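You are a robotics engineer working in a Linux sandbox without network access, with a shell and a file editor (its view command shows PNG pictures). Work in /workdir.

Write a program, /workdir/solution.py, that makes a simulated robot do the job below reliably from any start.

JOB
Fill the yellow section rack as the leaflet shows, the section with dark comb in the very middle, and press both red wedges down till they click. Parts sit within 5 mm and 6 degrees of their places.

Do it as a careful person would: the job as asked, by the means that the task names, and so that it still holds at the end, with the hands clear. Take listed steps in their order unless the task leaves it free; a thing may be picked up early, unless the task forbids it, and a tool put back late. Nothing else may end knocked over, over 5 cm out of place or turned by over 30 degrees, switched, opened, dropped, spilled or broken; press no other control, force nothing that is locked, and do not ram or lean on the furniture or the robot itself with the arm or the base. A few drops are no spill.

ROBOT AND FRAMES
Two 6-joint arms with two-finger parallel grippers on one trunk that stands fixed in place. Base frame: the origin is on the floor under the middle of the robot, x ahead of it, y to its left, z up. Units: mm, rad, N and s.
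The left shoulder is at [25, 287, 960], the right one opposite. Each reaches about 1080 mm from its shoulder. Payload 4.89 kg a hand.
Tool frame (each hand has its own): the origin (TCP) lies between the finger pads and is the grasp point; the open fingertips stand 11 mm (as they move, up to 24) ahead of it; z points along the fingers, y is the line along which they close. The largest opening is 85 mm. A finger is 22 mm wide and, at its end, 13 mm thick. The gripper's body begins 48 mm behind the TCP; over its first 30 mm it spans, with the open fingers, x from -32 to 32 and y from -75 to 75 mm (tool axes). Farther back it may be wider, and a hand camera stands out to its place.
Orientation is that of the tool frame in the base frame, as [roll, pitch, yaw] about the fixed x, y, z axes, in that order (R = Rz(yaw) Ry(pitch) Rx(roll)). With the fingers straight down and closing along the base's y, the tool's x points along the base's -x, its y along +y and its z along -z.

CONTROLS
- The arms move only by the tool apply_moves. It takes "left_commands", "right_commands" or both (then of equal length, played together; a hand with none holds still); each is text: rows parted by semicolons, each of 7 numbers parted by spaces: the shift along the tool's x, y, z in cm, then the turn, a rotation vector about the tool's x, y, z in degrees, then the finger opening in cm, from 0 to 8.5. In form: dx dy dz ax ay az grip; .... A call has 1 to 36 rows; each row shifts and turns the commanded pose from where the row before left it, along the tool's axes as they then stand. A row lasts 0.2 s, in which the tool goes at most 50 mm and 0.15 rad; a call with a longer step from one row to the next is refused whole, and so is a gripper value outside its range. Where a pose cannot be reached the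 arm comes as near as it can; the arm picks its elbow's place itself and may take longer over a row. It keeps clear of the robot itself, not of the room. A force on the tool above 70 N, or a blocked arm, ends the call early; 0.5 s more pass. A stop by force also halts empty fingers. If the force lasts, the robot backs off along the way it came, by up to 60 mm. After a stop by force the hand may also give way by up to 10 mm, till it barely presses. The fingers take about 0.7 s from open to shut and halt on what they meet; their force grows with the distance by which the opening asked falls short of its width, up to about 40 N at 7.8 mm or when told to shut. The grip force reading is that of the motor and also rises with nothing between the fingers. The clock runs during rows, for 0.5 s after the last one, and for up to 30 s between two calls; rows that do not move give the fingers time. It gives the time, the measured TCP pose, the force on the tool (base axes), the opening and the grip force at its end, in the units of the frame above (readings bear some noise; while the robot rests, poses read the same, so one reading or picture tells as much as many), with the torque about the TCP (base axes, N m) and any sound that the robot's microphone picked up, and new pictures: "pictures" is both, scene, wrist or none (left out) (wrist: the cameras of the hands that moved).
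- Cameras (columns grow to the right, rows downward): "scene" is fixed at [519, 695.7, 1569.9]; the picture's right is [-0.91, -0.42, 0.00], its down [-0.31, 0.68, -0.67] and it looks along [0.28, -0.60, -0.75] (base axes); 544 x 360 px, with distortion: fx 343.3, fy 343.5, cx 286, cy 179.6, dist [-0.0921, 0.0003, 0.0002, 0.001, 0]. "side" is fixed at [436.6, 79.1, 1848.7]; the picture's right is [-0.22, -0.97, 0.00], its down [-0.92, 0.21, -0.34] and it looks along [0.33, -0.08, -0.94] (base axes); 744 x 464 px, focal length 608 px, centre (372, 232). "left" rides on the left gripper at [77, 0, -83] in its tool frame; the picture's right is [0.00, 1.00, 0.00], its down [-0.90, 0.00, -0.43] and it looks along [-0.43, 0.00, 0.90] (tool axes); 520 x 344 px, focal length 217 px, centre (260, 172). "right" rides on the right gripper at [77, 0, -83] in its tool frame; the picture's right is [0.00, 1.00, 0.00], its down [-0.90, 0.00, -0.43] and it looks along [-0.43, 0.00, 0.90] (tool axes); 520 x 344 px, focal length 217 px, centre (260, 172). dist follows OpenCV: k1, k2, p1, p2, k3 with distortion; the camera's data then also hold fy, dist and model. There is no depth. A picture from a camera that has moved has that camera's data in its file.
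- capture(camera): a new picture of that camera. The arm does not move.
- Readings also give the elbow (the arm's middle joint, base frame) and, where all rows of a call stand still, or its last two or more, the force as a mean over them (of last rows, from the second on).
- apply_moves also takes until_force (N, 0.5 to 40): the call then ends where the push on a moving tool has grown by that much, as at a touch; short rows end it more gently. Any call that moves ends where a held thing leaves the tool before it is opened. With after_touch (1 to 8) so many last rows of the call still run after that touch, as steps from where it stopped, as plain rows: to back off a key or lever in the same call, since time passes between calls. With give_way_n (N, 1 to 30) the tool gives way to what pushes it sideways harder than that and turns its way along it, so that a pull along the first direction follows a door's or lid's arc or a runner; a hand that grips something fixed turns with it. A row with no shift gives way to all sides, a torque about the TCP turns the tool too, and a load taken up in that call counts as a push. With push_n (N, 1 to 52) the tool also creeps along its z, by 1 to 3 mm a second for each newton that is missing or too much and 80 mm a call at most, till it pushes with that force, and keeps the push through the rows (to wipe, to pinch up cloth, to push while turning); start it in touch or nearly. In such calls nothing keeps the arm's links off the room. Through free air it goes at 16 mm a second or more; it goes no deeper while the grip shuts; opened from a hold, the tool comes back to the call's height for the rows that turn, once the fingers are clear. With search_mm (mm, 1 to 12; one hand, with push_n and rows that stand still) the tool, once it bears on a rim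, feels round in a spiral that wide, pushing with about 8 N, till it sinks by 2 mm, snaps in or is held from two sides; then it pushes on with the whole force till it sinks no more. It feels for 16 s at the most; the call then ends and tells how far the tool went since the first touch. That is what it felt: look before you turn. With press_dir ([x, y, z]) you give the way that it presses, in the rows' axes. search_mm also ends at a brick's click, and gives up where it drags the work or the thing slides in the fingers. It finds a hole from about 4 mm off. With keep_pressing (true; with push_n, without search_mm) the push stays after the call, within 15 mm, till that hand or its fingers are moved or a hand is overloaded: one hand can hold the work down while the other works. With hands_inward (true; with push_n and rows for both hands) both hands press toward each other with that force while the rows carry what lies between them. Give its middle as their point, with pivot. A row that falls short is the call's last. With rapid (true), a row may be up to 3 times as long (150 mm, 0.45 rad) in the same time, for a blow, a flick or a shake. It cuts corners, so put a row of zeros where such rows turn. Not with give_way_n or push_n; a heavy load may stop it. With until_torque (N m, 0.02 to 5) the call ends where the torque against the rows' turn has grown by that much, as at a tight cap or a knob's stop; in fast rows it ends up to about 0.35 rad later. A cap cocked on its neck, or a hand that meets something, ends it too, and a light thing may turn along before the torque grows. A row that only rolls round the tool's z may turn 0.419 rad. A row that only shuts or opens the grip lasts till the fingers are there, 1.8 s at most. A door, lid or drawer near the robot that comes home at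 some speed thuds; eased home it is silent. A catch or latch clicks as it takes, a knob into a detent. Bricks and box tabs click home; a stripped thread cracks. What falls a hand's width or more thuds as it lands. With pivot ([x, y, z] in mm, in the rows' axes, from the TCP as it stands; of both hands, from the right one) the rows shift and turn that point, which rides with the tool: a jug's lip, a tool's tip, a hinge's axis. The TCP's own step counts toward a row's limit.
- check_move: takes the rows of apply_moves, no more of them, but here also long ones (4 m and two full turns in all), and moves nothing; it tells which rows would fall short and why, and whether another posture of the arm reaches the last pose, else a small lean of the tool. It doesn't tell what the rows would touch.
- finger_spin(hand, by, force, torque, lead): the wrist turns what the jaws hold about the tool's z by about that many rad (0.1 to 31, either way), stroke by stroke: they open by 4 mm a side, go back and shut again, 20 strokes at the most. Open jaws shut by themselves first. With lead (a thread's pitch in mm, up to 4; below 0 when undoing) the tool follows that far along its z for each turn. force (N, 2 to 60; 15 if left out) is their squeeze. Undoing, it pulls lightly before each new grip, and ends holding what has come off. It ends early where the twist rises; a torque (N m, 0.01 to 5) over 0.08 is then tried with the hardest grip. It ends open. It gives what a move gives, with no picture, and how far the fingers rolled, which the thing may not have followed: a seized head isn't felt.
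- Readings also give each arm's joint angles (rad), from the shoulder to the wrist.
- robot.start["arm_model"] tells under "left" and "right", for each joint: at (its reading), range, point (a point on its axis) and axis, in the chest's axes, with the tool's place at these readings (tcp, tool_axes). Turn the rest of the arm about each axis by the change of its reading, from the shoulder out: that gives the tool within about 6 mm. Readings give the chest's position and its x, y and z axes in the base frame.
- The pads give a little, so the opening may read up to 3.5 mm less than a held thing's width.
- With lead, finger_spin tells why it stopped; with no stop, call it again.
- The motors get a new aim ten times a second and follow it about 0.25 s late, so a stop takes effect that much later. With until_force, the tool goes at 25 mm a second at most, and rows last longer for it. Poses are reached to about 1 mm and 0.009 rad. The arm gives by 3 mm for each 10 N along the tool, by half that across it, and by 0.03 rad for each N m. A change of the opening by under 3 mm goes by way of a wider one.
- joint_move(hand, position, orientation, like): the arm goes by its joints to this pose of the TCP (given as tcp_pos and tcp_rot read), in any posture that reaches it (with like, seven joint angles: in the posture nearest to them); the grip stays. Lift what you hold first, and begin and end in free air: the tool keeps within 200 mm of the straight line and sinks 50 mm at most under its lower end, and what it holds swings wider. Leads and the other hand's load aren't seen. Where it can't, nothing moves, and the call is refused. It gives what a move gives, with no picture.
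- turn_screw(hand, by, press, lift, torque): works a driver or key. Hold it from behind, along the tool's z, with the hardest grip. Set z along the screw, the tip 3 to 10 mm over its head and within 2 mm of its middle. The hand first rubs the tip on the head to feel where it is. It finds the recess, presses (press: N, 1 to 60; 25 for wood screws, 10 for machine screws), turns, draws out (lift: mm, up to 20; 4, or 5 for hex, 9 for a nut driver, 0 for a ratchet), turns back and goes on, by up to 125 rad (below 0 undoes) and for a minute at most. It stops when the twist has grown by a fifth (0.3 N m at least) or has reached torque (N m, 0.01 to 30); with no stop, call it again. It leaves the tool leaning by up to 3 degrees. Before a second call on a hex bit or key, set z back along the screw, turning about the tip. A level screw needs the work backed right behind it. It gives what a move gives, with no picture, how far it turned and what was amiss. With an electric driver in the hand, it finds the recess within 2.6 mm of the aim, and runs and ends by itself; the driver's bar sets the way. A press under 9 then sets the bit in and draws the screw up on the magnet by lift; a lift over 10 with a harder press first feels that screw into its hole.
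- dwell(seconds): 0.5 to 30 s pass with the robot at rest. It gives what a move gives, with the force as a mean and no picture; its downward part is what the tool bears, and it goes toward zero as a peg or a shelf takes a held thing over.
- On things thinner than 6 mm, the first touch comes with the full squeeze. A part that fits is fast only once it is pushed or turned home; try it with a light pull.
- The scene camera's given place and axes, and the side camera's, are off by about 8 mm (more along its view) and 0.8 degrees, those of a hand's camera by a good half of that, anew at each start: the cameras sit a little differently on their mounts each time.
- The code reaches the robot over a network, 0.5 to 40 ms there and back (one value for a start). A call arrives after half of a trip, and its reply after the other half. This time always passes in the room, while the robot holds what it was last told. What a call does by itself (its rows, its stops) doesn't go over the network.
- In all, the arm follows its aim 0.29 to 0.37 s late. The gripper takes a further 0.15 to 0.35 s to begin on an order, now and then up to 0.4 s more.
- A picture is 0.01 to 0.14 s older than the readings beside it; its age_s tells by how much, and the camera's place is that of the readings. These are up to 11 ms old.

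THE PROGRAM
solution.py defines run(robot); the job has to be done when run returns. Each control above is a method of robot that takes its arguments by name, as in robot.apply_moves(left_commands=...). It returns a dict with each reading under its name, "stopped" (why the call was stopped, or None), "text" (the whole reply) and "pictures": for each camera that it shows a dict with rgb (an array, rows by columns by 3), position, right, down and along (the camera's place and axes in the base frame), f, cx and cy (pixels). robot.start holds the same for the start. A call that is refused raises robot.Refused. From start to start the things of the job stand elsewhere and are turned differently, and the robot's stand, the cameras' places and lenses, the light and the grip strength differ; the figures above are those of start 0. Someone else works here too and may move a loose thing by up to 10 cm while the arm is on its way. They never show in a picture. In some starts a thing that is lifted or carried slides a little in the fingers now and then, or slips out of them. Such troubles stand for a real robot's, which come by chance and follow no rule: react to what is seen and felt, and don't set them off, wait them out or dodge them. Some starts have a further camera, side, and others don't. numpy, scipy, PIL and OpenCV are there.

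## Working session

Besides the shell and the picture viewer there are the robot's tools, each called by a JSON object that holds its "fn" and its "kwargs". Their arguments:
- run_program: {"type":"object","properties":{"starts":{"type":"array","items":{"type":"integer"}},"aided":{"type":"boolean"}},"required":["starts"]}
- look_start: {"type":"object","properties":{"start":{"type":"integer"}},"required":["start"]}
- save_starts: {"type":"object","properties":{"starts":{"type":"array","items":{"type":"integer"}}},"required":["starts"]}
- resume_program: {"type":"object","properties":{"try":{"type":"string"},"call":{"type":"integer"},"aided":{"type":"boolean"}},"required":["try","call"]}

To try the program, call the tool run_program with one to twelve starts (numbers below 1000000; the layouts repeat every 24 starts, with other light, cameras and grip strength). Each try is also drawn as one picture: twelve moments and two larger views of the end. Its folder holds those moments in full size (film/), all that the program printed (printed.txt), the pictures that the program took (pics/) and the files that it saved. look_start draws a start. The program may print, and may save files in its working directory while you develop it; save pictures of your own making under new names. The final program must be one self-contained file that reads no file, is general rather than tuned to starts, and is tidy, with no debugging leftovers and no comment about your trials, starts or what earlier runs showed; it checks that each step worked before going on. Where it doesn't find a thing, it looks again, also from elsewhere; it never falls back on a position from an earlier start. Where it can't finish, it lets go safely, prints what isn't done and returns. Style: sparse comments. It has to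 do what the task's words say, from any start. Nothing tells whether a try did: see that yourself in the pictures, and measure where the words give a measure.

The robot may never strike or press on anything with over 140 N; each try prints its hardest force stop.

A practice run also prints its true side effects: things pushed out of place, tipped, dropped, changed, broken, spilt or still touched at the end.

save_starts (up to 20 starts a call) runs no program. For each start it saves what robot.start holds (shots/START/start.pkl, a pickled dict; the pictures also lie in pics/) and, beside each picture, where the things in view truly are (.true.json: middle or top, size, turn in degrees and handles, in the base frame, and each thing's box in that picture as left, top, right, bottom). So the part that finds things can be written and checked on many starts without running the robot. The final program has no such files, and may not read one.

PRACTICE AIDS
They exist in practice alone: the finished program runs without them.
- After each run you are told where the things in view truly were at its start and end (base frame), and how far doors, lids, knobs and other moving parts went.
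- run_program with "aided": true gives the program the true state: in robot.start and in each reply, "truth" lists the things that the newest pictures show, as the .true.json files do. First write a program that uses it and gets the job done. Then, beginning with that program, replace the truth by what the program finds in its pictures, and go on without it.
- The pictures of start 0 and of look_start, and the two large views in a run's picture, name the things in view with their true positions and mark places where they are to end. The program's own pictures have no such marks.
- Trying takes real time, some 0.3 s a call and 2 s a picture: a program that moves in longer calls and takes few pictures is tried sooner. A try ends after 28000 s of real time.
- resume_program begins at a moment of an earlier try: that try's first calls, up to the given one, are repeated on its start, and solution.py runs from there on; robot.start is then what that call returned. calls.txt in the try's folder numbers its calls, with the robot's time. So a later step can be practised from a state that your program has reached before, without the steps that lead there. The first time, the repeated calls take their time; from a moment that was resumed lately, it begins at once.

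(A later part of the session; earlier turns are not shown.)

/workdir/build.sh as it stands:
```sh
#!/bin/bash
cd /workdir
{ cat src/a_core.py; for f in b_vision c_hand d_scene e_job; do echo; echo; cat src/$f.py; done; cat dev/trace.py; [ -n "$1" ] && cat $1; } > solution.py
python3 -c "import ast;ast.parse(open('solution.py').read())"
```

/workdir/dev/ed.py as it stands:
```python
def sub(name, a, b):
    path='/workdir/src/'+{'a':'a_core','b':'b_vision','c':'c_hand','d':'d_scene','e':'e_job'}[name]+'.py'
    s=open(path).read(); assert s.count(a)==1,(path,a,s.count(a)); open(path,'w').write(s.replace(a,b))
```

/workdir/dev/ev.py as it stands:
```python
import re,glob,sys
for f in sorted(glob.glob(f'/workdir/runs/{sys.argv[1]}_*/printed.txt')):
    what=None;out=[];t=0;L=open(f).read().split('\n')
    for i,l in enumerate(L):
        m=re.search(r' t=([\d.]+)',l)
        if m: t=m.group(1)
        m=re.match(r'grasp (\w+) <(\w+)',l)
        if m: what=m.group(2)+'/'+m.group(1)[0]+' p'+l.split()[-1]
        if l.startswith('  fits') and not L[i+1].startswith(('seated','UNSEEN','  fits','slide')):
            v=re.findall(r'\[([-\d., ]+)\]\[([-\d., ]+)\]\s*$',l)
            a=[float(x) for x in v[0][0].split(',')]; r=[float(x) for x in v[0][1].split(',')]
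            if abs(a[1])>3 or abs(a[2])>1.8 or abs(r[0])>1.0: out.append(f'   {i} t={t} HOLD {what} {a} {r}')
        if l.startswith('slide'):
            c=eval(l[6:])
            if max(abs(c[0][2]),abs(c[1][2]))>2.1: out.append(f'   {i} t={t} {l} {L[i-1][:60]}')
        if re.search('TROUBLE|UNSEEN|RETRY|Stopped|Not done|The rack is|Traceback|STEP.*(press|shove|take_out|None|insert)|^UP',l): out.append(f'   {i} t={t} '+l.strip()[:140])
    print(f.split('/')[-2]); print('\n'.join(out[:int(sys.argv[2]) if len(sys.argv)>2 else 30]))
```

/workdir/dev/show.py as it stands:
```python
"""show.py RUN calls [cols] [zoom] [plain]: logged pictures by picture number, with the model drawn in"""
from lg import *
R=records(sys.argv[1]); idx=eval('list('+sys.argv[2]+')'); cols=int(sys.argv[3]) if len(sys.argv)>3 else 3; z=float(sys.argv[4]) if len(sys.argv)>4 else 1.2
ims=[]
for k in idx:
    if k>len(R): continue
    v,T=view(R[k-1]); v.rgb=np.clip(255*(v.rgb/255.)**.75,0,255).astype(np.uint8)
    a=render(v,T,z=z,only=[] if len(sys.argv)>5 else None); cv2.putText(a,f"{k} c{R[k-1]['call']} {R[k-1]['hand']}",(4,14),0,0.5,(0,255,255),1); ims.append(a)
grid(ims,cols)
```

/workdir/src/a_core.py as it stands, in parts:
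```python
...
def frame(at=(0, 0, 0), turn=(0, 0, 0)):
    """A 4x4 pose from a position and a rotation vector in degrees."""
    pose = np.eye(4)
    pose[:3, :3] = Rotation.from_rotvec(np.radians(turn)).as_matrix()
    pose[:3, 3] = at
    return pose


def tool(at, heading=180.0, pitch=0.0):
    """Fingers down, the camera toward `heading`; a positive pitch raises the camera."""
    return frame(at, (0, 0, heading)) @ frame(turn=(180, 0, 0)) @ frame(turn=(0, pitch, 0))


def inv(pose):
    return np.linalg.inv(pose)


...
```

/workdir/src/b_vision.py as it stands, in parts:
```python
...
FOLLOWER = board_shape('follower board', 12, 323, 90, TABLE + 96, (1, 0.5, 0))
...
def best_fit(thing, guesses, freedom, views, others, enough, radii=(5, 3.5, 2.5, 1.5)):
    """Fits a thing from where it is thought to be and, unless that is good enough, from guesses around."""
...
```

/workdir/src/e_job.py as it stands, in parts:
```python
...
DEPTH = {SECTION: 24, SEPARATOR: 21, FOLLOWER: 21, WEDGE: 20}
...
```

{"fn": "run_program", "kwargs": {"starts": [3,8,11,14,10]}}

```text
start 3: the program ran to its end; ended at 783 s after 447 calls; force stops 0; side effects: none; picture: runs/021_start3/film.png
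truly, at the start (base frame, mm): section rack middle [721.0, 8.0, 789.0], turned -89.0 degrees; new section middle [659.0, 282.0, 794.0], turned -96.0 degrees; new section middle [750.0, 278.0, 794.0], turned -88.0 degrees; new section middle [845.0, 329.0, 794.0], turned -94.0 degrees; new section middle [964.0, 288.0, 794.0], turned -125.0 degrees; bait section middle [665.0, -388.0, 794.0], turned -70.0 degrees; new section middle [661.0, -241.0, 794.0], turned -81.0 degrees; new section middle [764.0, -279.0, 794.0], turned -91.0 degrees; new section middle [840.0, -273.0, 794.0], turned -95.0 degrees; new section middle [926.0, -259.0, 794.0], turned -71.0 degrees; slotted separator middle [924.0, 39.0, 790.0], turned -101.0 degrees; slotted separator middle [958.0, 33.0, 790.0], turned -101.0 degrees; follower board middle [887.0, 46.0, 791.0], turned -101.0 degrees; wedge middle [688.0, 466.0, 794.0], turned -118.0 degrees; wedge middle [737.0, 440.0, 794.0], turned -118.0 degrees; wedge block middle [712.0, 453.0, 765.0], turned -118.0 degrees
truly, at the end (base frame, mm): section rack middle [726.0, 9.0, 789.0], turned -89.0 degrees; new section middle [789.0, 119.0, 802.0], turned -89.0 degrees; new section middle [792.0, 11.0, 802.0], turned -89.0 degrees; new section middle [737.0, 116.0, 802.0], turned -89.0 degrees; new section middle [687.0, 115.0, 802.0], turned -89.0 degrees; bait section middle [739.0, 8.0, 802.0], turned -89.0 degrees; new section middle [793.0, -99.0, 802.0], turned -89.0 degrees; new section middle [740.0, -100.0, 802.0], turned -89.0 degrees; new section middle [686.0, 7.0, 802.0], turned -89.0 degrees; new section middle [689.0, -101.0, 802.0], turned -89.0 degrees; slotted separator middle [765.0, 8.0, 793.0], turned -89.0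 degrees; slotted separator middle [713.0, 9.0, 793.0], turned -89.0 degrees; follower board middle [725.0, 247.0, 746.0], turned -177.0 degrees; wedge middle [688.0, 466.0, 794.0], turned -118.0 degrees; wedge middle [737.0, 440.0, 794.0], turned -118.0 degrees; wedge block middle [712.0, 453.0, 765.0], turned -118.0 degrees

start 8: the program ran to its end; ended at 750 s after 441 calls; force stops 0; side effects: none; picture: runs/021_start8/film.png
truly, at the start (base frame, mm): section rack middle [722.0, 18.0, 789.0], turned -87.0 degrees; new section middle [650.0, 327.0, 794.0], turned -94.0 degrees; new section middle [739.0, 322.0, 794.0], turned -106.0 degrees; new section middle [835.0, 308.0, 794.0], turned -101.0 degrees; new section middle [922.0, 338.0, 794.0], turned -86.0 degrees; bait section middle [804.0, -381.0, 794.0], turned -113.0 degrees; new section middle [675.0, -270.0, 794.0], turned -84.0 degrees; new section middle [745.0, -250.0, 794.0], turned -89.0 degrees; new section middle [811.0, -241.0, 794.0], turned -88.0 degrees; new section middle [928.0, -209.0, 794.0], turned -114.0 degrees; slotted separator middle [940.0, 41.0, 790.0], turned -77.0 degrees; slotted separator middle [974.0, 49.0, 790.0], turned -77.0 degrees; follower board middle [903.0, 33.0, 791.0], turned -77.0 degrees; wedge middle [703.0, 449.0, 794.0], turned -88.0 degrees; wedge middle [759.0, 451.0, 794.0], turned -88.0 degrees
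truly, at the end (base frame, mm): section rack middle [722.0, 19.0, 789.0], turned -87.0 degrees; new section middle [782.0, 131.0, 802.0], turned -87.0 degrees; new section middle [788.0, 23.0, 802.0], turned -87.0 degrees; new section middle [731.0, 128.0, 802.0], turned -87.0 degrees; new section middle [678.0, 126.0, 802.0], turned -87.0 degrees; bait section middle [735.0, 18.0, 802.0], turned -87.0 degrees; new section middle [793.0, -86.0, 802.0], turned -87.0 degrees; new section middle [741.0, -90.0, 802.0], turned -87.0 degrees; new section middle [683.0, 17.0, 802.0], turned -87.0 degrees; new section middle [688.0, -92.0, 802.0], turned -87.0 degrees; slotted separator middle [761.0, 22.0, 793.0], turned -87.0 degrees; slotted separator middle [709.0, 19.0, 793.0], turned -87.0 degrees; follower board middle [652.0, 17.0, 793.0], turned -87.0 degrees; wedge middle [635.0, 100.0, 816.0], turned -87.0 degrees; wedge middle [643.0, -70.0, 816.0], turned -87.0 degrees; wedge block middle [731.0, 450.0, 765.0], turned -88.0 degrees

start 11: the program ran to its end; ended at 760 s after 459 calls; force stops 0; side effects: none; picture: runs/021_start11/film.png
truly, at the start (base frame, mm): section rack middle [710.0, 3.0, 789.0], turned -89.0 degrees; new section middle [662.0, 288.0, 794.0], turned -89.0 degrees; new section middle [749.0, 277.0, 794.0], turned -81.0 degrees; new section middle [846.0, 309.0, 794.0], turned -87.0 degrees; new section middle [948.0, 317.0, 794.0], turned -87.0 degrees; bait section middle [745.0, -415.0, 794.0], turned -63.0 degrees; new section middle [629.0, -246.0, 794.0], turned -88.0 degrees; new section middle [728.0, -260.0, 794.0], turned -87.0 degrees; new section middle [815.0, -265.0, 794.0], turned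 -78.0 degrees; new section middle [905.0, -311.0, 794.0], turned -106.0 degrees; slotted separator middle [940.0, 20.0, 790.0], turned -100.0 degrees; slotted separator middle [975.0, 14.0, 790.0], turned -100.0 degrees; follower board middle [903.0, 27.0, 791.0], turned -100.0 degrees; wedge middle [702.0, 456.0, 794.0], turned -118.0 degrees; wedge middle [751.0, 430.0, 794.0], turned -118.0 degrees; wedge block middle [727.0, 443.0, 765.0], turned -118.0 degrees
truly, at the end (base frame, mm): section rack middle [710.0, 4.0, 789.0], turned -90.0 degrees; new section middle [774.0, 113.0, 802.0], turned -90.0 degrees; new section middle [774.0, 4.0, 802.0], turned -90.0 degrees; new section middle [722.0, 113.0, 802.0], turned -90.0 degrees; new section middle [668.0, 113.0, 802.0], turned -89.0 degrees; bait section middle [722.0, 4.0, 802.0], turned -90.0 degrees; new section middle [776.0, -105.0, 802.0], turned -90.0 degrees; new section middle [724.0, -105.0, 802.0], turned -90.0 degrees; new section middle [672.0, 4.0, 802.0], turned -89.0 degrees; new section middle [670.0, -105.0, 802.0], turned -90.0 degrees; slotted separator middle [749.0, 6.0, 793.0], turned -90.0 degrees; slotted separator middle [697.0, 4.0, 793.0], turned -90.0 degrees; follower board middle [639.0, 5.0, 793.0], turned -89.0 degrees; wedge middle [626.0, 88.0, 816.0], turned -89.0 degrees; wedge middle [627.0, -82.0, 816.0], turned -89.0 degrees; wedge block middle [727.0, 443.0, 765.0], turned -118.0 degrees

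start 14: the program ran to its end; ended at 690 s after 422 calls; force stops 0; side effects: none; picture: runs/021_start14/film.png
truly, at the start (base frame, mm): section rack middle [719.0, 12.0, 789.0], turned -86.0 degrees; new section middle [666.0, 281.0, 794.0], turned -83.0 degrees; new section middle [738.0, 297.0, 794.0], turned -87.0 degrees; new section middle [824.0, 294.0, 794.0], turned -91.0 degrees; new section middle [944.0, 315.0, 794.0], turned -99.0 degrees; bait section middle [735.0, -388.0, 794.0], turned -107.0 degrees; new section middle [651.0, -265.0, 794.0], turned -84.0 degrees; new section middle [743.0, -243.0, 794.0], turned -96.0 degrees; new section middle [839.0, -299.0, 794.0], turned -78.0 degrees; new section middle [915.0, -256.0, 794.0], turned -94.0 degrees; slotted separator middle [909.0, 9.0, 790.0], turned -93.0 degrees; slotted separator middle [944.0, 7.0, 790.0], turned -93.0 degrees; follower board middle [872.0, 11.0, 791.0], turned -93.0 degrees; wedge middle [700.0, 436.0, 794.0], turned -117.0 degrees; wedge middle [750.0, 411.0, 794.0], turned -117.0 degrees; wedge block middle [725.0, 424.0, 765.0], turned -117.0 degrees
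truly, at the end (base frame, mm): section rack middle [720.0, 12.0, 789.0], turned -86.0 degrees; new section middle [777.0, 125.0, 802.0], turned -86.0 degrees; new section middle [785.0, 18.0, 802.0], turned -86.0 degrees; new section middle [724.0, 121.0, 802.0], turned -86.0 degrees; new section middle [671.0, 118.0, 802.0], turned -86.0 degrees; bait section middle [732.0, 12.0, 802.0], turned -86.0 degrees; new section middle [792.0, -92.0, 802.0], turned -86.0 degrees; new section middle [741.0, -96.0, 802.0], turned -86.0 degrees; new section middle [680.0, 10.0, 802.0], turned -86.0 degrees; new section middle [687.0, -100.0, 802.0], turned -86.0 degrees; slotted separator middle [759.0, 14.0, 793.0], turned -86.0 degrees; slotted separator middle [707.0, 9.0, 793.0], turned -86.0 degrees; follower board middle [649.0, 7.0, 793.0], turned -86.0 degrees; wedge middle [631.0, 90.0, 816.0], turned -86.0 degrees; wedge middle [643.0, -79.0, 816.0], turned -86.0 degrees; wedge block middle [725.0, 424.0, 765.0], turned -117.0 degrees

start 10: the program ran to its end; ended at 705 s after 423 calls; force stops 0; side effects: none; picture: runs/021_start10/film.png
truly, at the start (base frame, mm): section rack middle [726.0, 34.0, 789.0], turned -91.0 degrees; new section middle [644.0, 299.0, 794.0], turned -86.0 degrees; new section middle [737.0, 297.0, 794.0], turned -103.0 degrees; new section middle [842.0, 334.0, 794.0], turned -85.0 degrees; new section middle [962.0, 292.0, 794.0], turned -108.0 degrees; bait section middle [760.0, -426.0, 794.0], turned -122.0 degrees; new section middle [652.0, -255.0, 794.0], turned -80.0 degrees; new section middle [754.0, -265.0, 794.0], turned -96.0 degrees; new section middle [841.0, -266.0, 794.0], turned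 -94.0 degrees; new section middle [931.0, -272.0, 794.0], turned -84.0 degrees; slotted separator middle [918.0, 21.0, 790.0], turned -101.0 degrees; slotted separator middle [953.0, 14.0, 790.0], turned -101.0 degrees; follower board middle [882.0, 28.0, 791.0], turned -101.0 degrees; wedge middle [714.0, 475.0, 794.0], turned -102.0 degrees; wedge middle [768.0, 462.0, 794.0], turned -102.0 degrees; wedge block middle [741.0, 468.0, 765.0], turned -102.0 degrees
truly, at the end (base frame, mm): section rack middle [726.0, 33.0, 789.0], turned -91.0 degrees; new section middle [794.0, 141.0, 802.0], turned -91.0 degrees; new section middle [790.0, 33.0, 802.0], turned -91.0 degrees; new section middle [740.0, 142.0, 802.0], turned -91.0 degrees; new section middle [690.0, 143.0, 802.0], turned -91.0 degrees; bait section middle [739.0, 33.0, 802.0], turned -91.0 degrees; new section middle [789.0, -77.0, 802.0], turned -91.0 degrees; new section middle [735.0, -76.0, 802.0], turned -91.0 degrees; new section middle [687.0, 35.0, 802.0], turned -91.0 degrees; new section middle [685.0, -74.0, 802.0], turned -91.0 degrees; slotted separator middle [765.0, 33.0, 793.0], turned -91.0 degrees; slotted separator middle [713.0, 34.0, 793.0], turned -91.0 degrees; follower board middle [656.0, 35.0, 793.0], turned -91.0 degrees; wedge middle [645.0, 120.0, 816.0], turned -92.0 degrees; wedge middle [641.0, -49.0, 816.0], turned -91.0 degrees; wedge block middle [741.0, 468.0, 765.0], turned -102.0 degrees
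```

```bash
cd /workdir; python3 dev/ev.py 021 | cut -c1-130; for s in 3 8 11; do grep -E "^(seated section|toe)" runs/021_start$s/printed.txt | head -18 | cut -c1-90 | paste - - ; done
```

```text
021_start10
   642 t=704.8 The rack is filled and both wedges have clicked.
021_start11
   130 t=167.0 HOLD section/r p0.0 [-1.1, -0.5, -4.3] [0.12, -0.0, -0.37]
   287 t=330.8 HOLD section/r p0.0 [-1.6, -0.3, -4.3] [-0.06, -0.41, -0.04]
   316 t=368.4 HOLD section/l p0.0 [-0.4, 0.1, -6.4] [0.19, -0.05, -0.14]
   419 t=468.9 slide [[0.0, -0.8, 1.2], [0.0, -1.0, -3.9]]   fits [(0.71), (0.44), (0.73), (0.43), (0.71), (0.27), (0.2
   481 t=542.1 HOLD section/r p0.0 [-1.7, 0.3, -8.4] [-0.14, -0.75, 0.17]
   696 t=760.4 The rack is filled and both wedges have clicked.
021_start14
   96 t=115.4 HOLD section/l p0.0 [-0.3, 0.1, -10.4] [-0.24, 0.57, -0.38]
   320 t=370.0 HOLD separator/r p35.0 [0.1, 1.4, -8.9] [-5.56, -0.05, 0.02]
   466 t=518.3 HOLD section/r p0.0 [0.2, 0.1, -5.1] [-0.08, -0.22, -0.31]
   643 t=690.0 The rack is filled and both wedges have clicked.
021_start3
   90 t=108.8 STEP section 1 of row 1 off to the side shove 2
   467 t=540.5 HOLD section/r p0.0 [0.8, 0.0, 2.3] [0.01, -0.15, -0.22]
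   494 t=572.9 HOLD section/r p0.0 [0.6, 0.6, 3.3] [-0.01, 0.42, -0.22]
   530 t=616.8 HOLD follower/l p15.0 [0.0, 3.7, 0.5] [-0.15, 0.0, -0.0]
   531 t=616.8 TROUBLE the held follower board cannot be made out
   561 t=631.9 STEP follower board after row 3 missing insert 2
   568 t=644.2 HOLD follower/l p15.0 [-0.1, 4.9, -6.5] [-1.37, 0.01, 0.02]
   569 t=644.2 TROUBLE the held follower board cannot be made out
   599 t=659.5 STEP follower board after row 3 missing insert 3
   606 t=672.1 HOLD follower/l p15.0 [-0.1, 2.7, 1.6] [1.31, 0.02, 0.01]
   607 t=672.1 TROUBLE the held follower board cannot be made out
   637 t=687.3 STEP follower board after row 3 missing insert 4
   644 t=700.0 HOLD follower/l p15.0 [-0.0, 7.0, -9.8] [-2.08, 0.01, 0.01]
   645 t=700.0 TROUBLE the held follower board cannot be made out
   675 t=715.3 STEP follower board after row 3 missing insert 5
   682 t=728.0 HOLD follower/l p15.0 [-0.1, 2.9, 2.3] [3.14, 0.03, 0.02]
   683 t=728.0 TROUBLE the held follower board cannot be made out
   713 t=743.1 STEP follower board after row 3 missing insert 6
   720 t=755.5 HOLD follower/l p15.0 [-0.0, 2.9, -0.4] [3.39, 0.01, 0.01]
   721 t=755.5 TROUBLE the held follower board cannot be made out
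   751 t=770.6 Stopped: the follower board after row 3 could not be put in.
   757 t=782.6 Not done: follower board after row 3 missing; left wedge missing; right wedge missing.
021_start8
   299 t=357.6 HOLD section/l p0.0 [-0.4, 0.1, -5.0] [0.08, -0.19, 0.03]
   411 t=481.2 HOLD section/l p0.0 [-0.2, -0.4, -6.7] [-0.05, -0.02, 0.27]
   619 t=718.3 HOLD wedge/l p0.0 [0.5, -0.4, -2.3] [0.14, -0.3, 0.08]
   664 t=749.8 The rack is filled and both wedges have clicked.
toe [ 42.9 109.3 -81.1]	seated section 0.96 125 [65.6, 100.3, 17.4][-0.67, -0.14, -0.1]
seated section 0.86 522 [65.7, 100.3, 18.6][0.08, -0.35, -0.15]	seated section 0.86 457 [65.4, 109.3, 18.4][-0.02, -1.12, -0.14]
toe [ 42.    0.9 -82. ]	seated section 0.97 109 [65.7, 0.1, 17.3][-0.56, -0.07, 0.1]
toe [  42.3 -108.7  -82.7]	seated section 0.97 111 [65.7, -108.5, 16.2][0.86, 0.14, 0.0]
toe [ -10.5 -109.1  -79.7]	seated section 0.96 133 [13.1, -109.0, 16.8][0.97, -1.11, 0.23]
toe [-11.4  -1.  -80.1]	seated section 0.94 126 [14.7, -0.6, 17.3][0.19, -1.49, -0.05]
toe [-10.5 108.4 -82.1]	seated section 0.97 143 [13.5, 108.5, 17.6][-0.05, -0.48, -0.05]
toe [-62.8 109.1 -80.9]	seated section 0.95 158 [-39.2, 109.1, 17.0][-1.77, 0.18, -0.21]
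toe [-63.7   0.6 -79.4]	seated section 0.94 145 [-41.0, 0.6, 16.9][0.0, 0.02, 0.92]
toe [ 42.5 108.3 -82.9]	seated section 0.97 120 [65.5, 108.2, 17.2][-0.75, 0.04, 0.04]
toe [ 41.8   0.3 -82.4]	seated section 0.99 103 [65.8, 0.1, 17.1][-0.54, 0.06, 0.08]
toe [  42.1 -107.8  -82. ]	seated section 1.0 115 [65.3, -108.2, 16.9][0.45, -0.18, 0.11]
toe [  -9.9 -109.5  -80.6]	seated section 0.96 126 [13.6, -109.2, 17.2][0.91, -0.26, 0.08]
toe [-10.4  -1.2 -79.5]	seated section 0.96 119 [13.9, -0.6, 17.0][0.5, -0.2, 0.04]
toe [-10.4 108.3 -86.1]	seated section 1.0 139 [14.0, 108.7, 18.1][0.1, -0.37, -0.19]
toe [-63.2 108.3 -88.2]	seated section 0.96 140 [-39.3, 108.1, 17.8][-0.24, -1.16, -0.11]
toe [-62.7   0.2 -82.8]	seated section 0.95 147 [-38.7, 0.1, 17.3][0.01, 0.02, 0.13]
toe [ -63.2 -109.2  -82.7]	seated section 0.98 112 [-39.1, -108.9, 17.0][0.34, -0.03, -0.15]
toe [ 41.8 109.1 -83.5]	seated section 0.99 118 [63.6, 106.4, 17.8][-0.19, 0.07, 1.63]
toe [ 41.8  -0.3 -83. ]	seated section 0.99 87 [65.3, -0.3, 17.4][-0.5, -0.06, 0.14]
toe [  42.3 -109.2  -86.7]	seated section 0.98 118 [65.6, -108.9, 16.9][0.49, -0.04, -0.07]
toe [ -10.3 -109.2  -80.7]	seated section 1.0 118 [13.5, -108.9, 17.2][0.79, -0.57, 0.03]
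toe [-10.9  -0.5 -84.9]	seated section 0.96 113 [11.6, 0.4, 17.6][0.38, 0.15, 0.02]
toe [-10.7 108.3 -89.1]	seated section 0.95 147 [12.6, 108.6, 17.9][0.5, 0.57, -0.13]
toe [-63.  109.8 -84. ]	seated section 0.96 127 [-42.4, 107.8, 18.5][0.14, -0.26, 1.6]
toe [-62.6   0.3 -90.8]	seated section 1.0 133 [-38.4, 0.2, 17.5][-0.03, -0.2, 0.01]
toe [ -64.1 -108.7  -81.2]	seated section 0.99 119 [-41.0, -108.7, 17.4][0.0, -0.22, -0.15]
```

```bash
cd /workdir; sed -n '70,92p;508,532p;748,757p' runs/021_start3/printed.txt | cut -c1-220
```

```text
   [43 l t=87.6 n=1  p=[782.2, 114.4, 975.1] r=[-0.52, 0.06, -88.5] F=[-0.3, -0.2, -0.1] M=[-0.01, -0.03, 0.0] w=42.3 g=17.6  ]
   [44 l t=93.9 n=28 3 p=[780.3, 113.3, 866.3] r=[-0.52, 0.06, -88.5] F=[-0.5, 0.3, 0.3] M=[0.0, -0.01, -0.01] w=42.3 g=17.5  ]
   [45 l t=95.4 n=4  p=[786.2, 118.6, 865.5] r=[-0.7, 0.24, -88.79] F=[-2.7, -0.2, 0.1] M=[-0.07, 0.06, -0.13] w=42.3 g=17.3  ]
   [46 l t=96.9 n=4 2.5 p=[786.5, 119.2, 863.9] r=[-0.61, -0.02, -88.79] F=[-0.1, -0.5, -0.3] M=[0.0, 0.0, -0.03] w=42.3 g=18.0 stopped in row 4 (left hand): the force on the tool changed by as much as was asked; the com
toe [ 42.9 109.3 -81.1]
   [47 l t=98.2 n=2  p=[786.4, 120.0, 864.0] r=[-0.61, -0.02, -88.79] F=[0.2, 1.1, -0.3] M=[-0.02, 0.0, -0.04] w=46.1 g=0.0  ]
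   [48 l t=99.7 n=4  p=[786.8, 119.7, 919.9] r=[-0.61, -0.02, -88.79] F=[0.8, -0.1, -0.2] M=[0.0, 0.01, 0.01] w=46.1 g=0.0  ]
   [49 picture 17 left]
confirm 1 <rack [722.1, 9.0, 838.0][0.0, 0.0, 0.81] sup=0.89/296>
  fits [(0.61)] 118 [0.1, -0.6, -1.0][0.28, 0.28, -0.04]
  fits [(0.61), (0.44), (0.96)] 125 [0.0, -8.8, -0.6][-0.67, -0.14, -0.1]
seated section 0.96 125 [65.6, 100.3, 17.4][-0.67, -0.14, -0.1]
   [50 l t=103.7 n=14  p=[599.7, 160.2, 997.6] r=[-7.41, -44.51, -18.08] F=[0.1, 0.3, 0.2] M=[-0.01, -0.01, 0.03] w=84.9 g=0.1  ]
   [51 picture 18 left]
   [52 l t=106.7 n=11  p=[746.1, 80.0, 941.5] r=[-0.08, 8.08, 0.61] F=[-0.1, -0.6, -0.9] M=[0.0, -0.03, 0.01] w=84.9 g=0.1  ]
   [53 picture 19 left]
   [54 l t=108.8 n=6  p=[749.5, -59.6, 942.7] r=[0.02, 7.91, 1.0] F=[-0.7, 0.6, -0.1] M=[0.0, 0.02, 0.02] w=84.9 g=0.1  ]
   [55 picture 20 left]
confirm 3 <rack [722.2, 8.8, 838.0][0.0, 0.0, 0.83] sup=0.96/1260>
  fits [(0.86)] 522 [0.0, 0.0, 1.1][0.76, -0.21, -0.05]
seated section 0.86 522 [65.7, 100.3, 18.6][0.08, -0.35, -0.15]
STEP section 1 of row 1 off to the side shove 2
   [56 l t=112.9 n=15  p=[784.2, 37.9, 937.5] r=[-0.03, 0.03, -89.3] F=[0.7, 0.7, -0.3] M=[0.0, 0.0, -0.01] w=0.3 g=30.3  ]
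   [343 r t=590.7 n=2  p=[679.3, -101.2, 864.7] r=[-3.51, -3.76, 91.02] F=[-0.6, 0.6, 0.6] M=[0.01, 0.04, -0.02] w=46.3 g=0.1  ]
   [344 r t=592.2 n=4  p=[678.5, -101.4, 920.5] r=[-3.51, -3.76, 91.02] F=[-0.3, -0.3, -1.1] M=[-0.02, 0.01, -0.01] w=46.3 g=0.0  ]
   [345 picture 63 right]
confirm 1 <rack [726.4, 9.6, 838.0][0.0, 0.0, 0.73] sup=0.66/181>
  fits [(0.95)] 123 [1.0, -0.7, -0.6][0.04, -0.84, 0.11]
seated section 0.95 123 [-38.4, -109.3, 17.4][0.04, -0.84, 0.11]
STEP follower board after row 3 missing fetch 1
grasp left <follower board [887.4, 46.0, 836.0][0.0, 0.0, -10.58] sup=0.79/1871> 27.1 [ 0. 36.  2.] 15.0
   [346 r t=596.4 n=16  p=[559.8, -379.4, 1049.1] r=[-0.09, 0.0, -0.32] F=[0.4, 0.1, -0.3] M=[0.0, -0.01, -0.02] w=46.3 g=0.1  ]
   [347 l t=599.9 n=14  p=[892.7, 82.5, 893.2] r=[-10.33, 12.75, 79.1] F=[0.0, 0.2, 0.1] M=[0.0, 0.03, 0.0] w=27.4 g=0.1  ]
   [348 picture 64 left]
confirm 1 <follower board [886.4, 46.2, 836.0][0.0, 0.0, -10.77] sup=1.00/102>
   [349 l t=601.5 n=4  p=[892.6, 81.0, 866.5] r=[-10.44, 12.31, 78.6] F=[0.1, 0.5, 0.0] M=[-0.02, 0.0, 0.03] w=27.4 g=0.0  ]
   [350 l t=604.2 n=10 5 p=[894.0, 81.7, 838.7] r=[-10.44, 12.31, 78.6] F=[0.1, 0.3, -0.6] M=[-0.04, 0.01, -0.01] w=27.4 g=0.1  ]
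   [351 l t=605.7 n=2  p=[893.7, 82.8, 838.6] r=[-10.44, 12.31, 78.6] F=[0.5, 0.9, -0.5] M=[0.01, 0.01, -0.01] w=12.1 g=36.8  ]
   [352 l t=606.5 n=1  p=[893.7, 82.8, 838.6] r=[-10.44, 12.31, 78.6] F=[-1.0, 0.1, -0.5] M=[0.02, 0.0, 0.01] w=12.1 g=37.0  ]
   [353 l t=608.4 n=6  p=[893.8, 82.0, 863.0] r=[-10.36, 12.21, 78.6] F=[-0.1, 0.1, -1.4] M=[0.05, 0.0, 0.02] w=12.1 g=37.0  ]
   [354 l t=610.7 n=8  p=[892.4, 82.7, 962.9] r=[-11.33, 11.98, 78.46] F=[-0.4, 0.3, -2.0] M=[0.03, -0.01, 0.01] w=12.1 g=36.9  ]
   [355 l t=614.0 n=13  p=[650.2, 46.5, 961.4] r=[-11.61, 11.54, 89.96] F=[-0.1, -0.1, -1.7] M=[0.04, -0.01, -0.02] w=12.1 g=36.7  ]
   [356 picture 65 left]
   [357 r t=616.8 n=10  p=[586.6, -145.5, 997.1] r=[8.34, -44.38, 19.78] F=[-1.3, 0.4, -0.7] M=[0.0, -0.02, -0.02] w=85.3 g=0.0  ]
   [358 picture 66 right]
confirm 2 <rack [726.1, 9.6, 838.0][0.0, 0.0, 0.83] sup=0.85/422>
  fits [(0.27), (0.36), (0.28), (0.26), (0.24), (0.23), (0.27), (0.35), (0.36), (0.24), (0.26), (0.33), (0.2), (0.26), (0.24), (0.22), (0.22), (0.23)] 246 [0.0, 3.7, 0.5][-0.15, 0.0, -0.0]
TROUBLE the held follower board cannot be made out
  fits [(0.87)] 388 [0.0, -0.1, 0.1][-0.0, -0.04, 0.01]
seated section 0.87 388 [-41.1, 0.4, 18.0][-0.34, -0.89, 0.37]
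  fits [(0.94)] 312 [0.0, 0.1, 0.1][-0.11, 0.04, -0.05]
seated section 0.94 312 [-38.5, -109.2, 18.1][-0.17, -0.47, 0.08]
Stopped: the follower board after row 3 could not be put in.
   [444 l t=773.3 n=2  p=[560.0, 380.3, 1050.8] r=[-0.08, 15.18, -0.08] F=[-0.2, 0.2, -1.4] M=[-0.03, -0.02, 0.02] w=12.1 g=37.0  ]
   [445 r t=777.0 n=15  p=[562.6, -381.1, 1047.4] r=[0.26, -0.4, -0.15] F=[0.6, 0.5, 0.0] M=[0.0, -0.01, 0.0] w=85.3 g=0.0  ]
   [446 l t=780.1 n=19  p=[763.1, 198.8, 995.4] r=[-7.5, 11.46, 46.44] F=[-0.2, 0.4, 0.4] M=[0.01, -0.04, 0.0] w=0.0 g=30.3 stopped in row 13 (left hand): the held thing left the tool; the commanded pose is now the measu
The left hand: the follower board left the fingers.
   [447 l t=782.6 n=9  p=[559.8, 381.6, 1051.6] r=[0.03, 0.17, -0.21] F=[0.6, -0.1, -0.3] M=[0.03, -0.03, 0.01] w=0.0 g=29.8  ]
```

```bash
cd /workdir/dev; python3 show.py 021_start3 "[65,66]" 2 2
```

```text
(no output)
```

View /workdir/v/a.png

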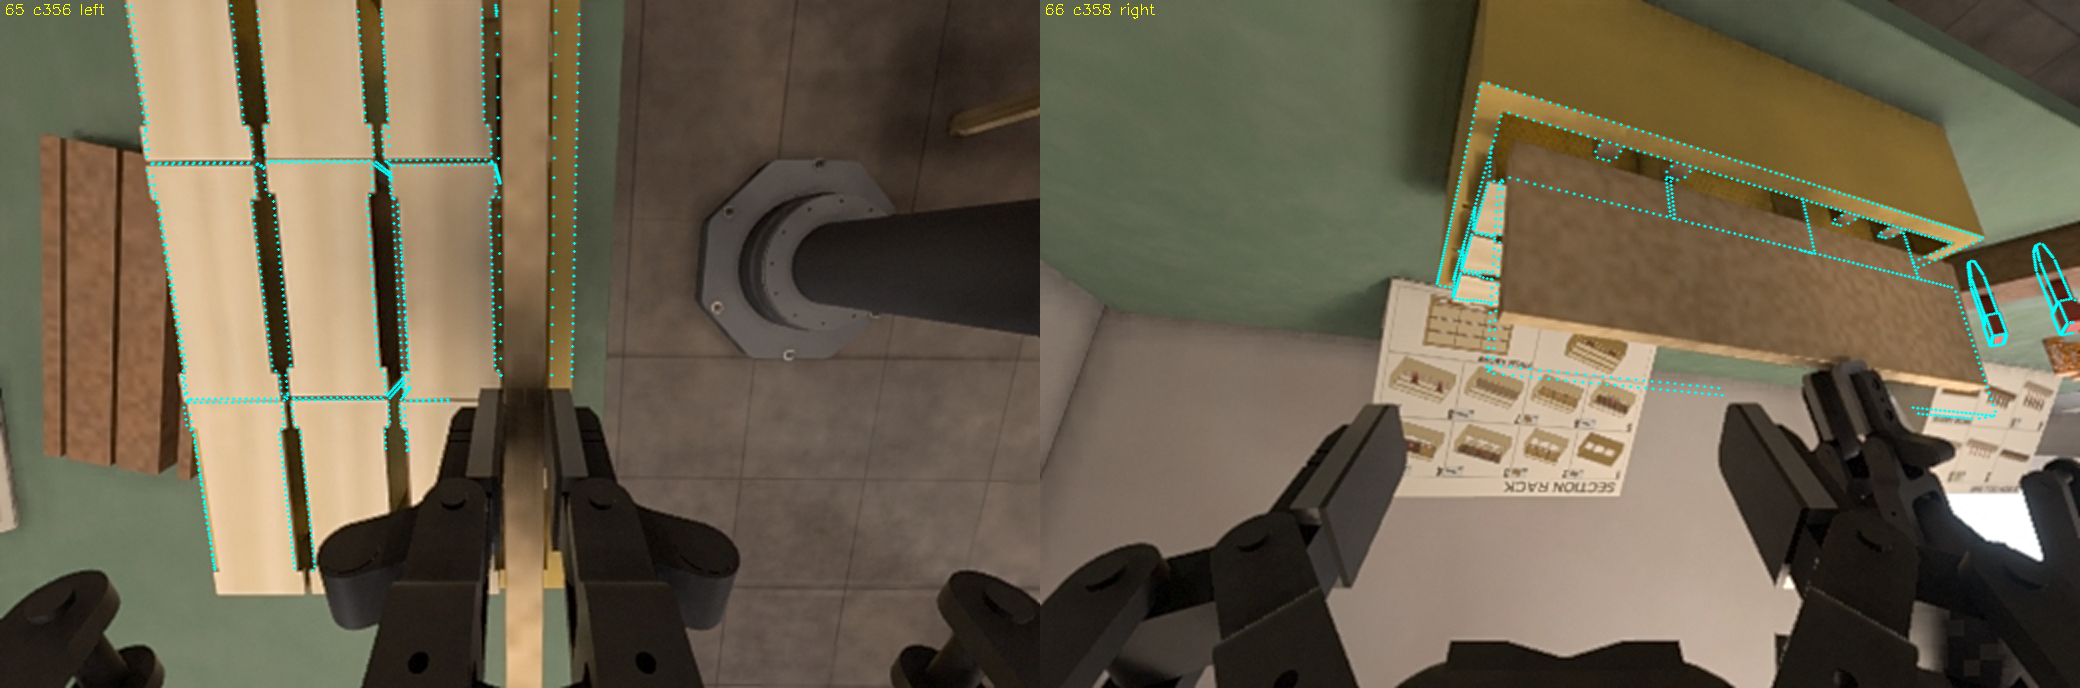

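```bash
cd /workdir/dev; python3 - <<'E'
from ed import sub
sub('e', '''            guesses = [pinch @ frame(turn=(turn, 0, 0)) @ inv(pinch) for turn in (3, -3, 6, -6, 11, -11)]
            guesses += [frame((0, 0, -6))] + [frame((0, k * y, 0)) for y in range(12, 61, 12) for k in (1, -1)] * wide
''', '''            guesses = [pinch @ frame((0, 0, -slide), (turn, 0, 0)) @ inv(pinch)
                       for slide in (0, 7, 14, 21) for turn in (0, 3, -3, 6, -6, 11, -11)][1:]
            guesses += [frame((0, k * y, 0)) for y in range(12, 61, 12) for k in (1, -1)] * wide
''')
sub('e', "guesses = [frame((0, 0, z), (turn, 0, 0)) for z in (-4, 0) for turn in (0, -6, 6)]", "guesses = [frame((0, 0, -slide), (turn, 0, 0)) for turn in (0, -6, 6) for slide in (5, 10, 15, 0)]")
sub('e', "best_fit(thing, guesses, freedom, [view], others, 0.84, (9, 6, 4, 2.5, 1.5))", "best_fit(thing, guesses, freedom, [view], others, 0.84 if wide else 0.7, (9, 6, 4, 2.5, 1.5))")
sub('e', "SEPARATOR: 21, FOLLOWER: 21,", "SEPARATOR: 26, FOLLOWER: 28,")
sub('e', "SEPARATOR: 18, FOLLOWER: 27,", "SEPARATOR: 16, FOLLOWER: 26,")
sub('e', '''        return [(cost, tool((0, along, -DEPTH[shape]), heading, pitch) @ frame((0, 0, -tip)))
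''', '''        return [(cost, tool((0, along, 0.6 * max(pitch - 25, 0) - DEPTH[shape]), heading, pitch) @ frame((0, 0, -tip)))
''')
sub('d', "rows = ((65.6, 1,", "rows = ((65.2, 1,")
E
cd ..; ./build.sh
```

```text
(no output)
```

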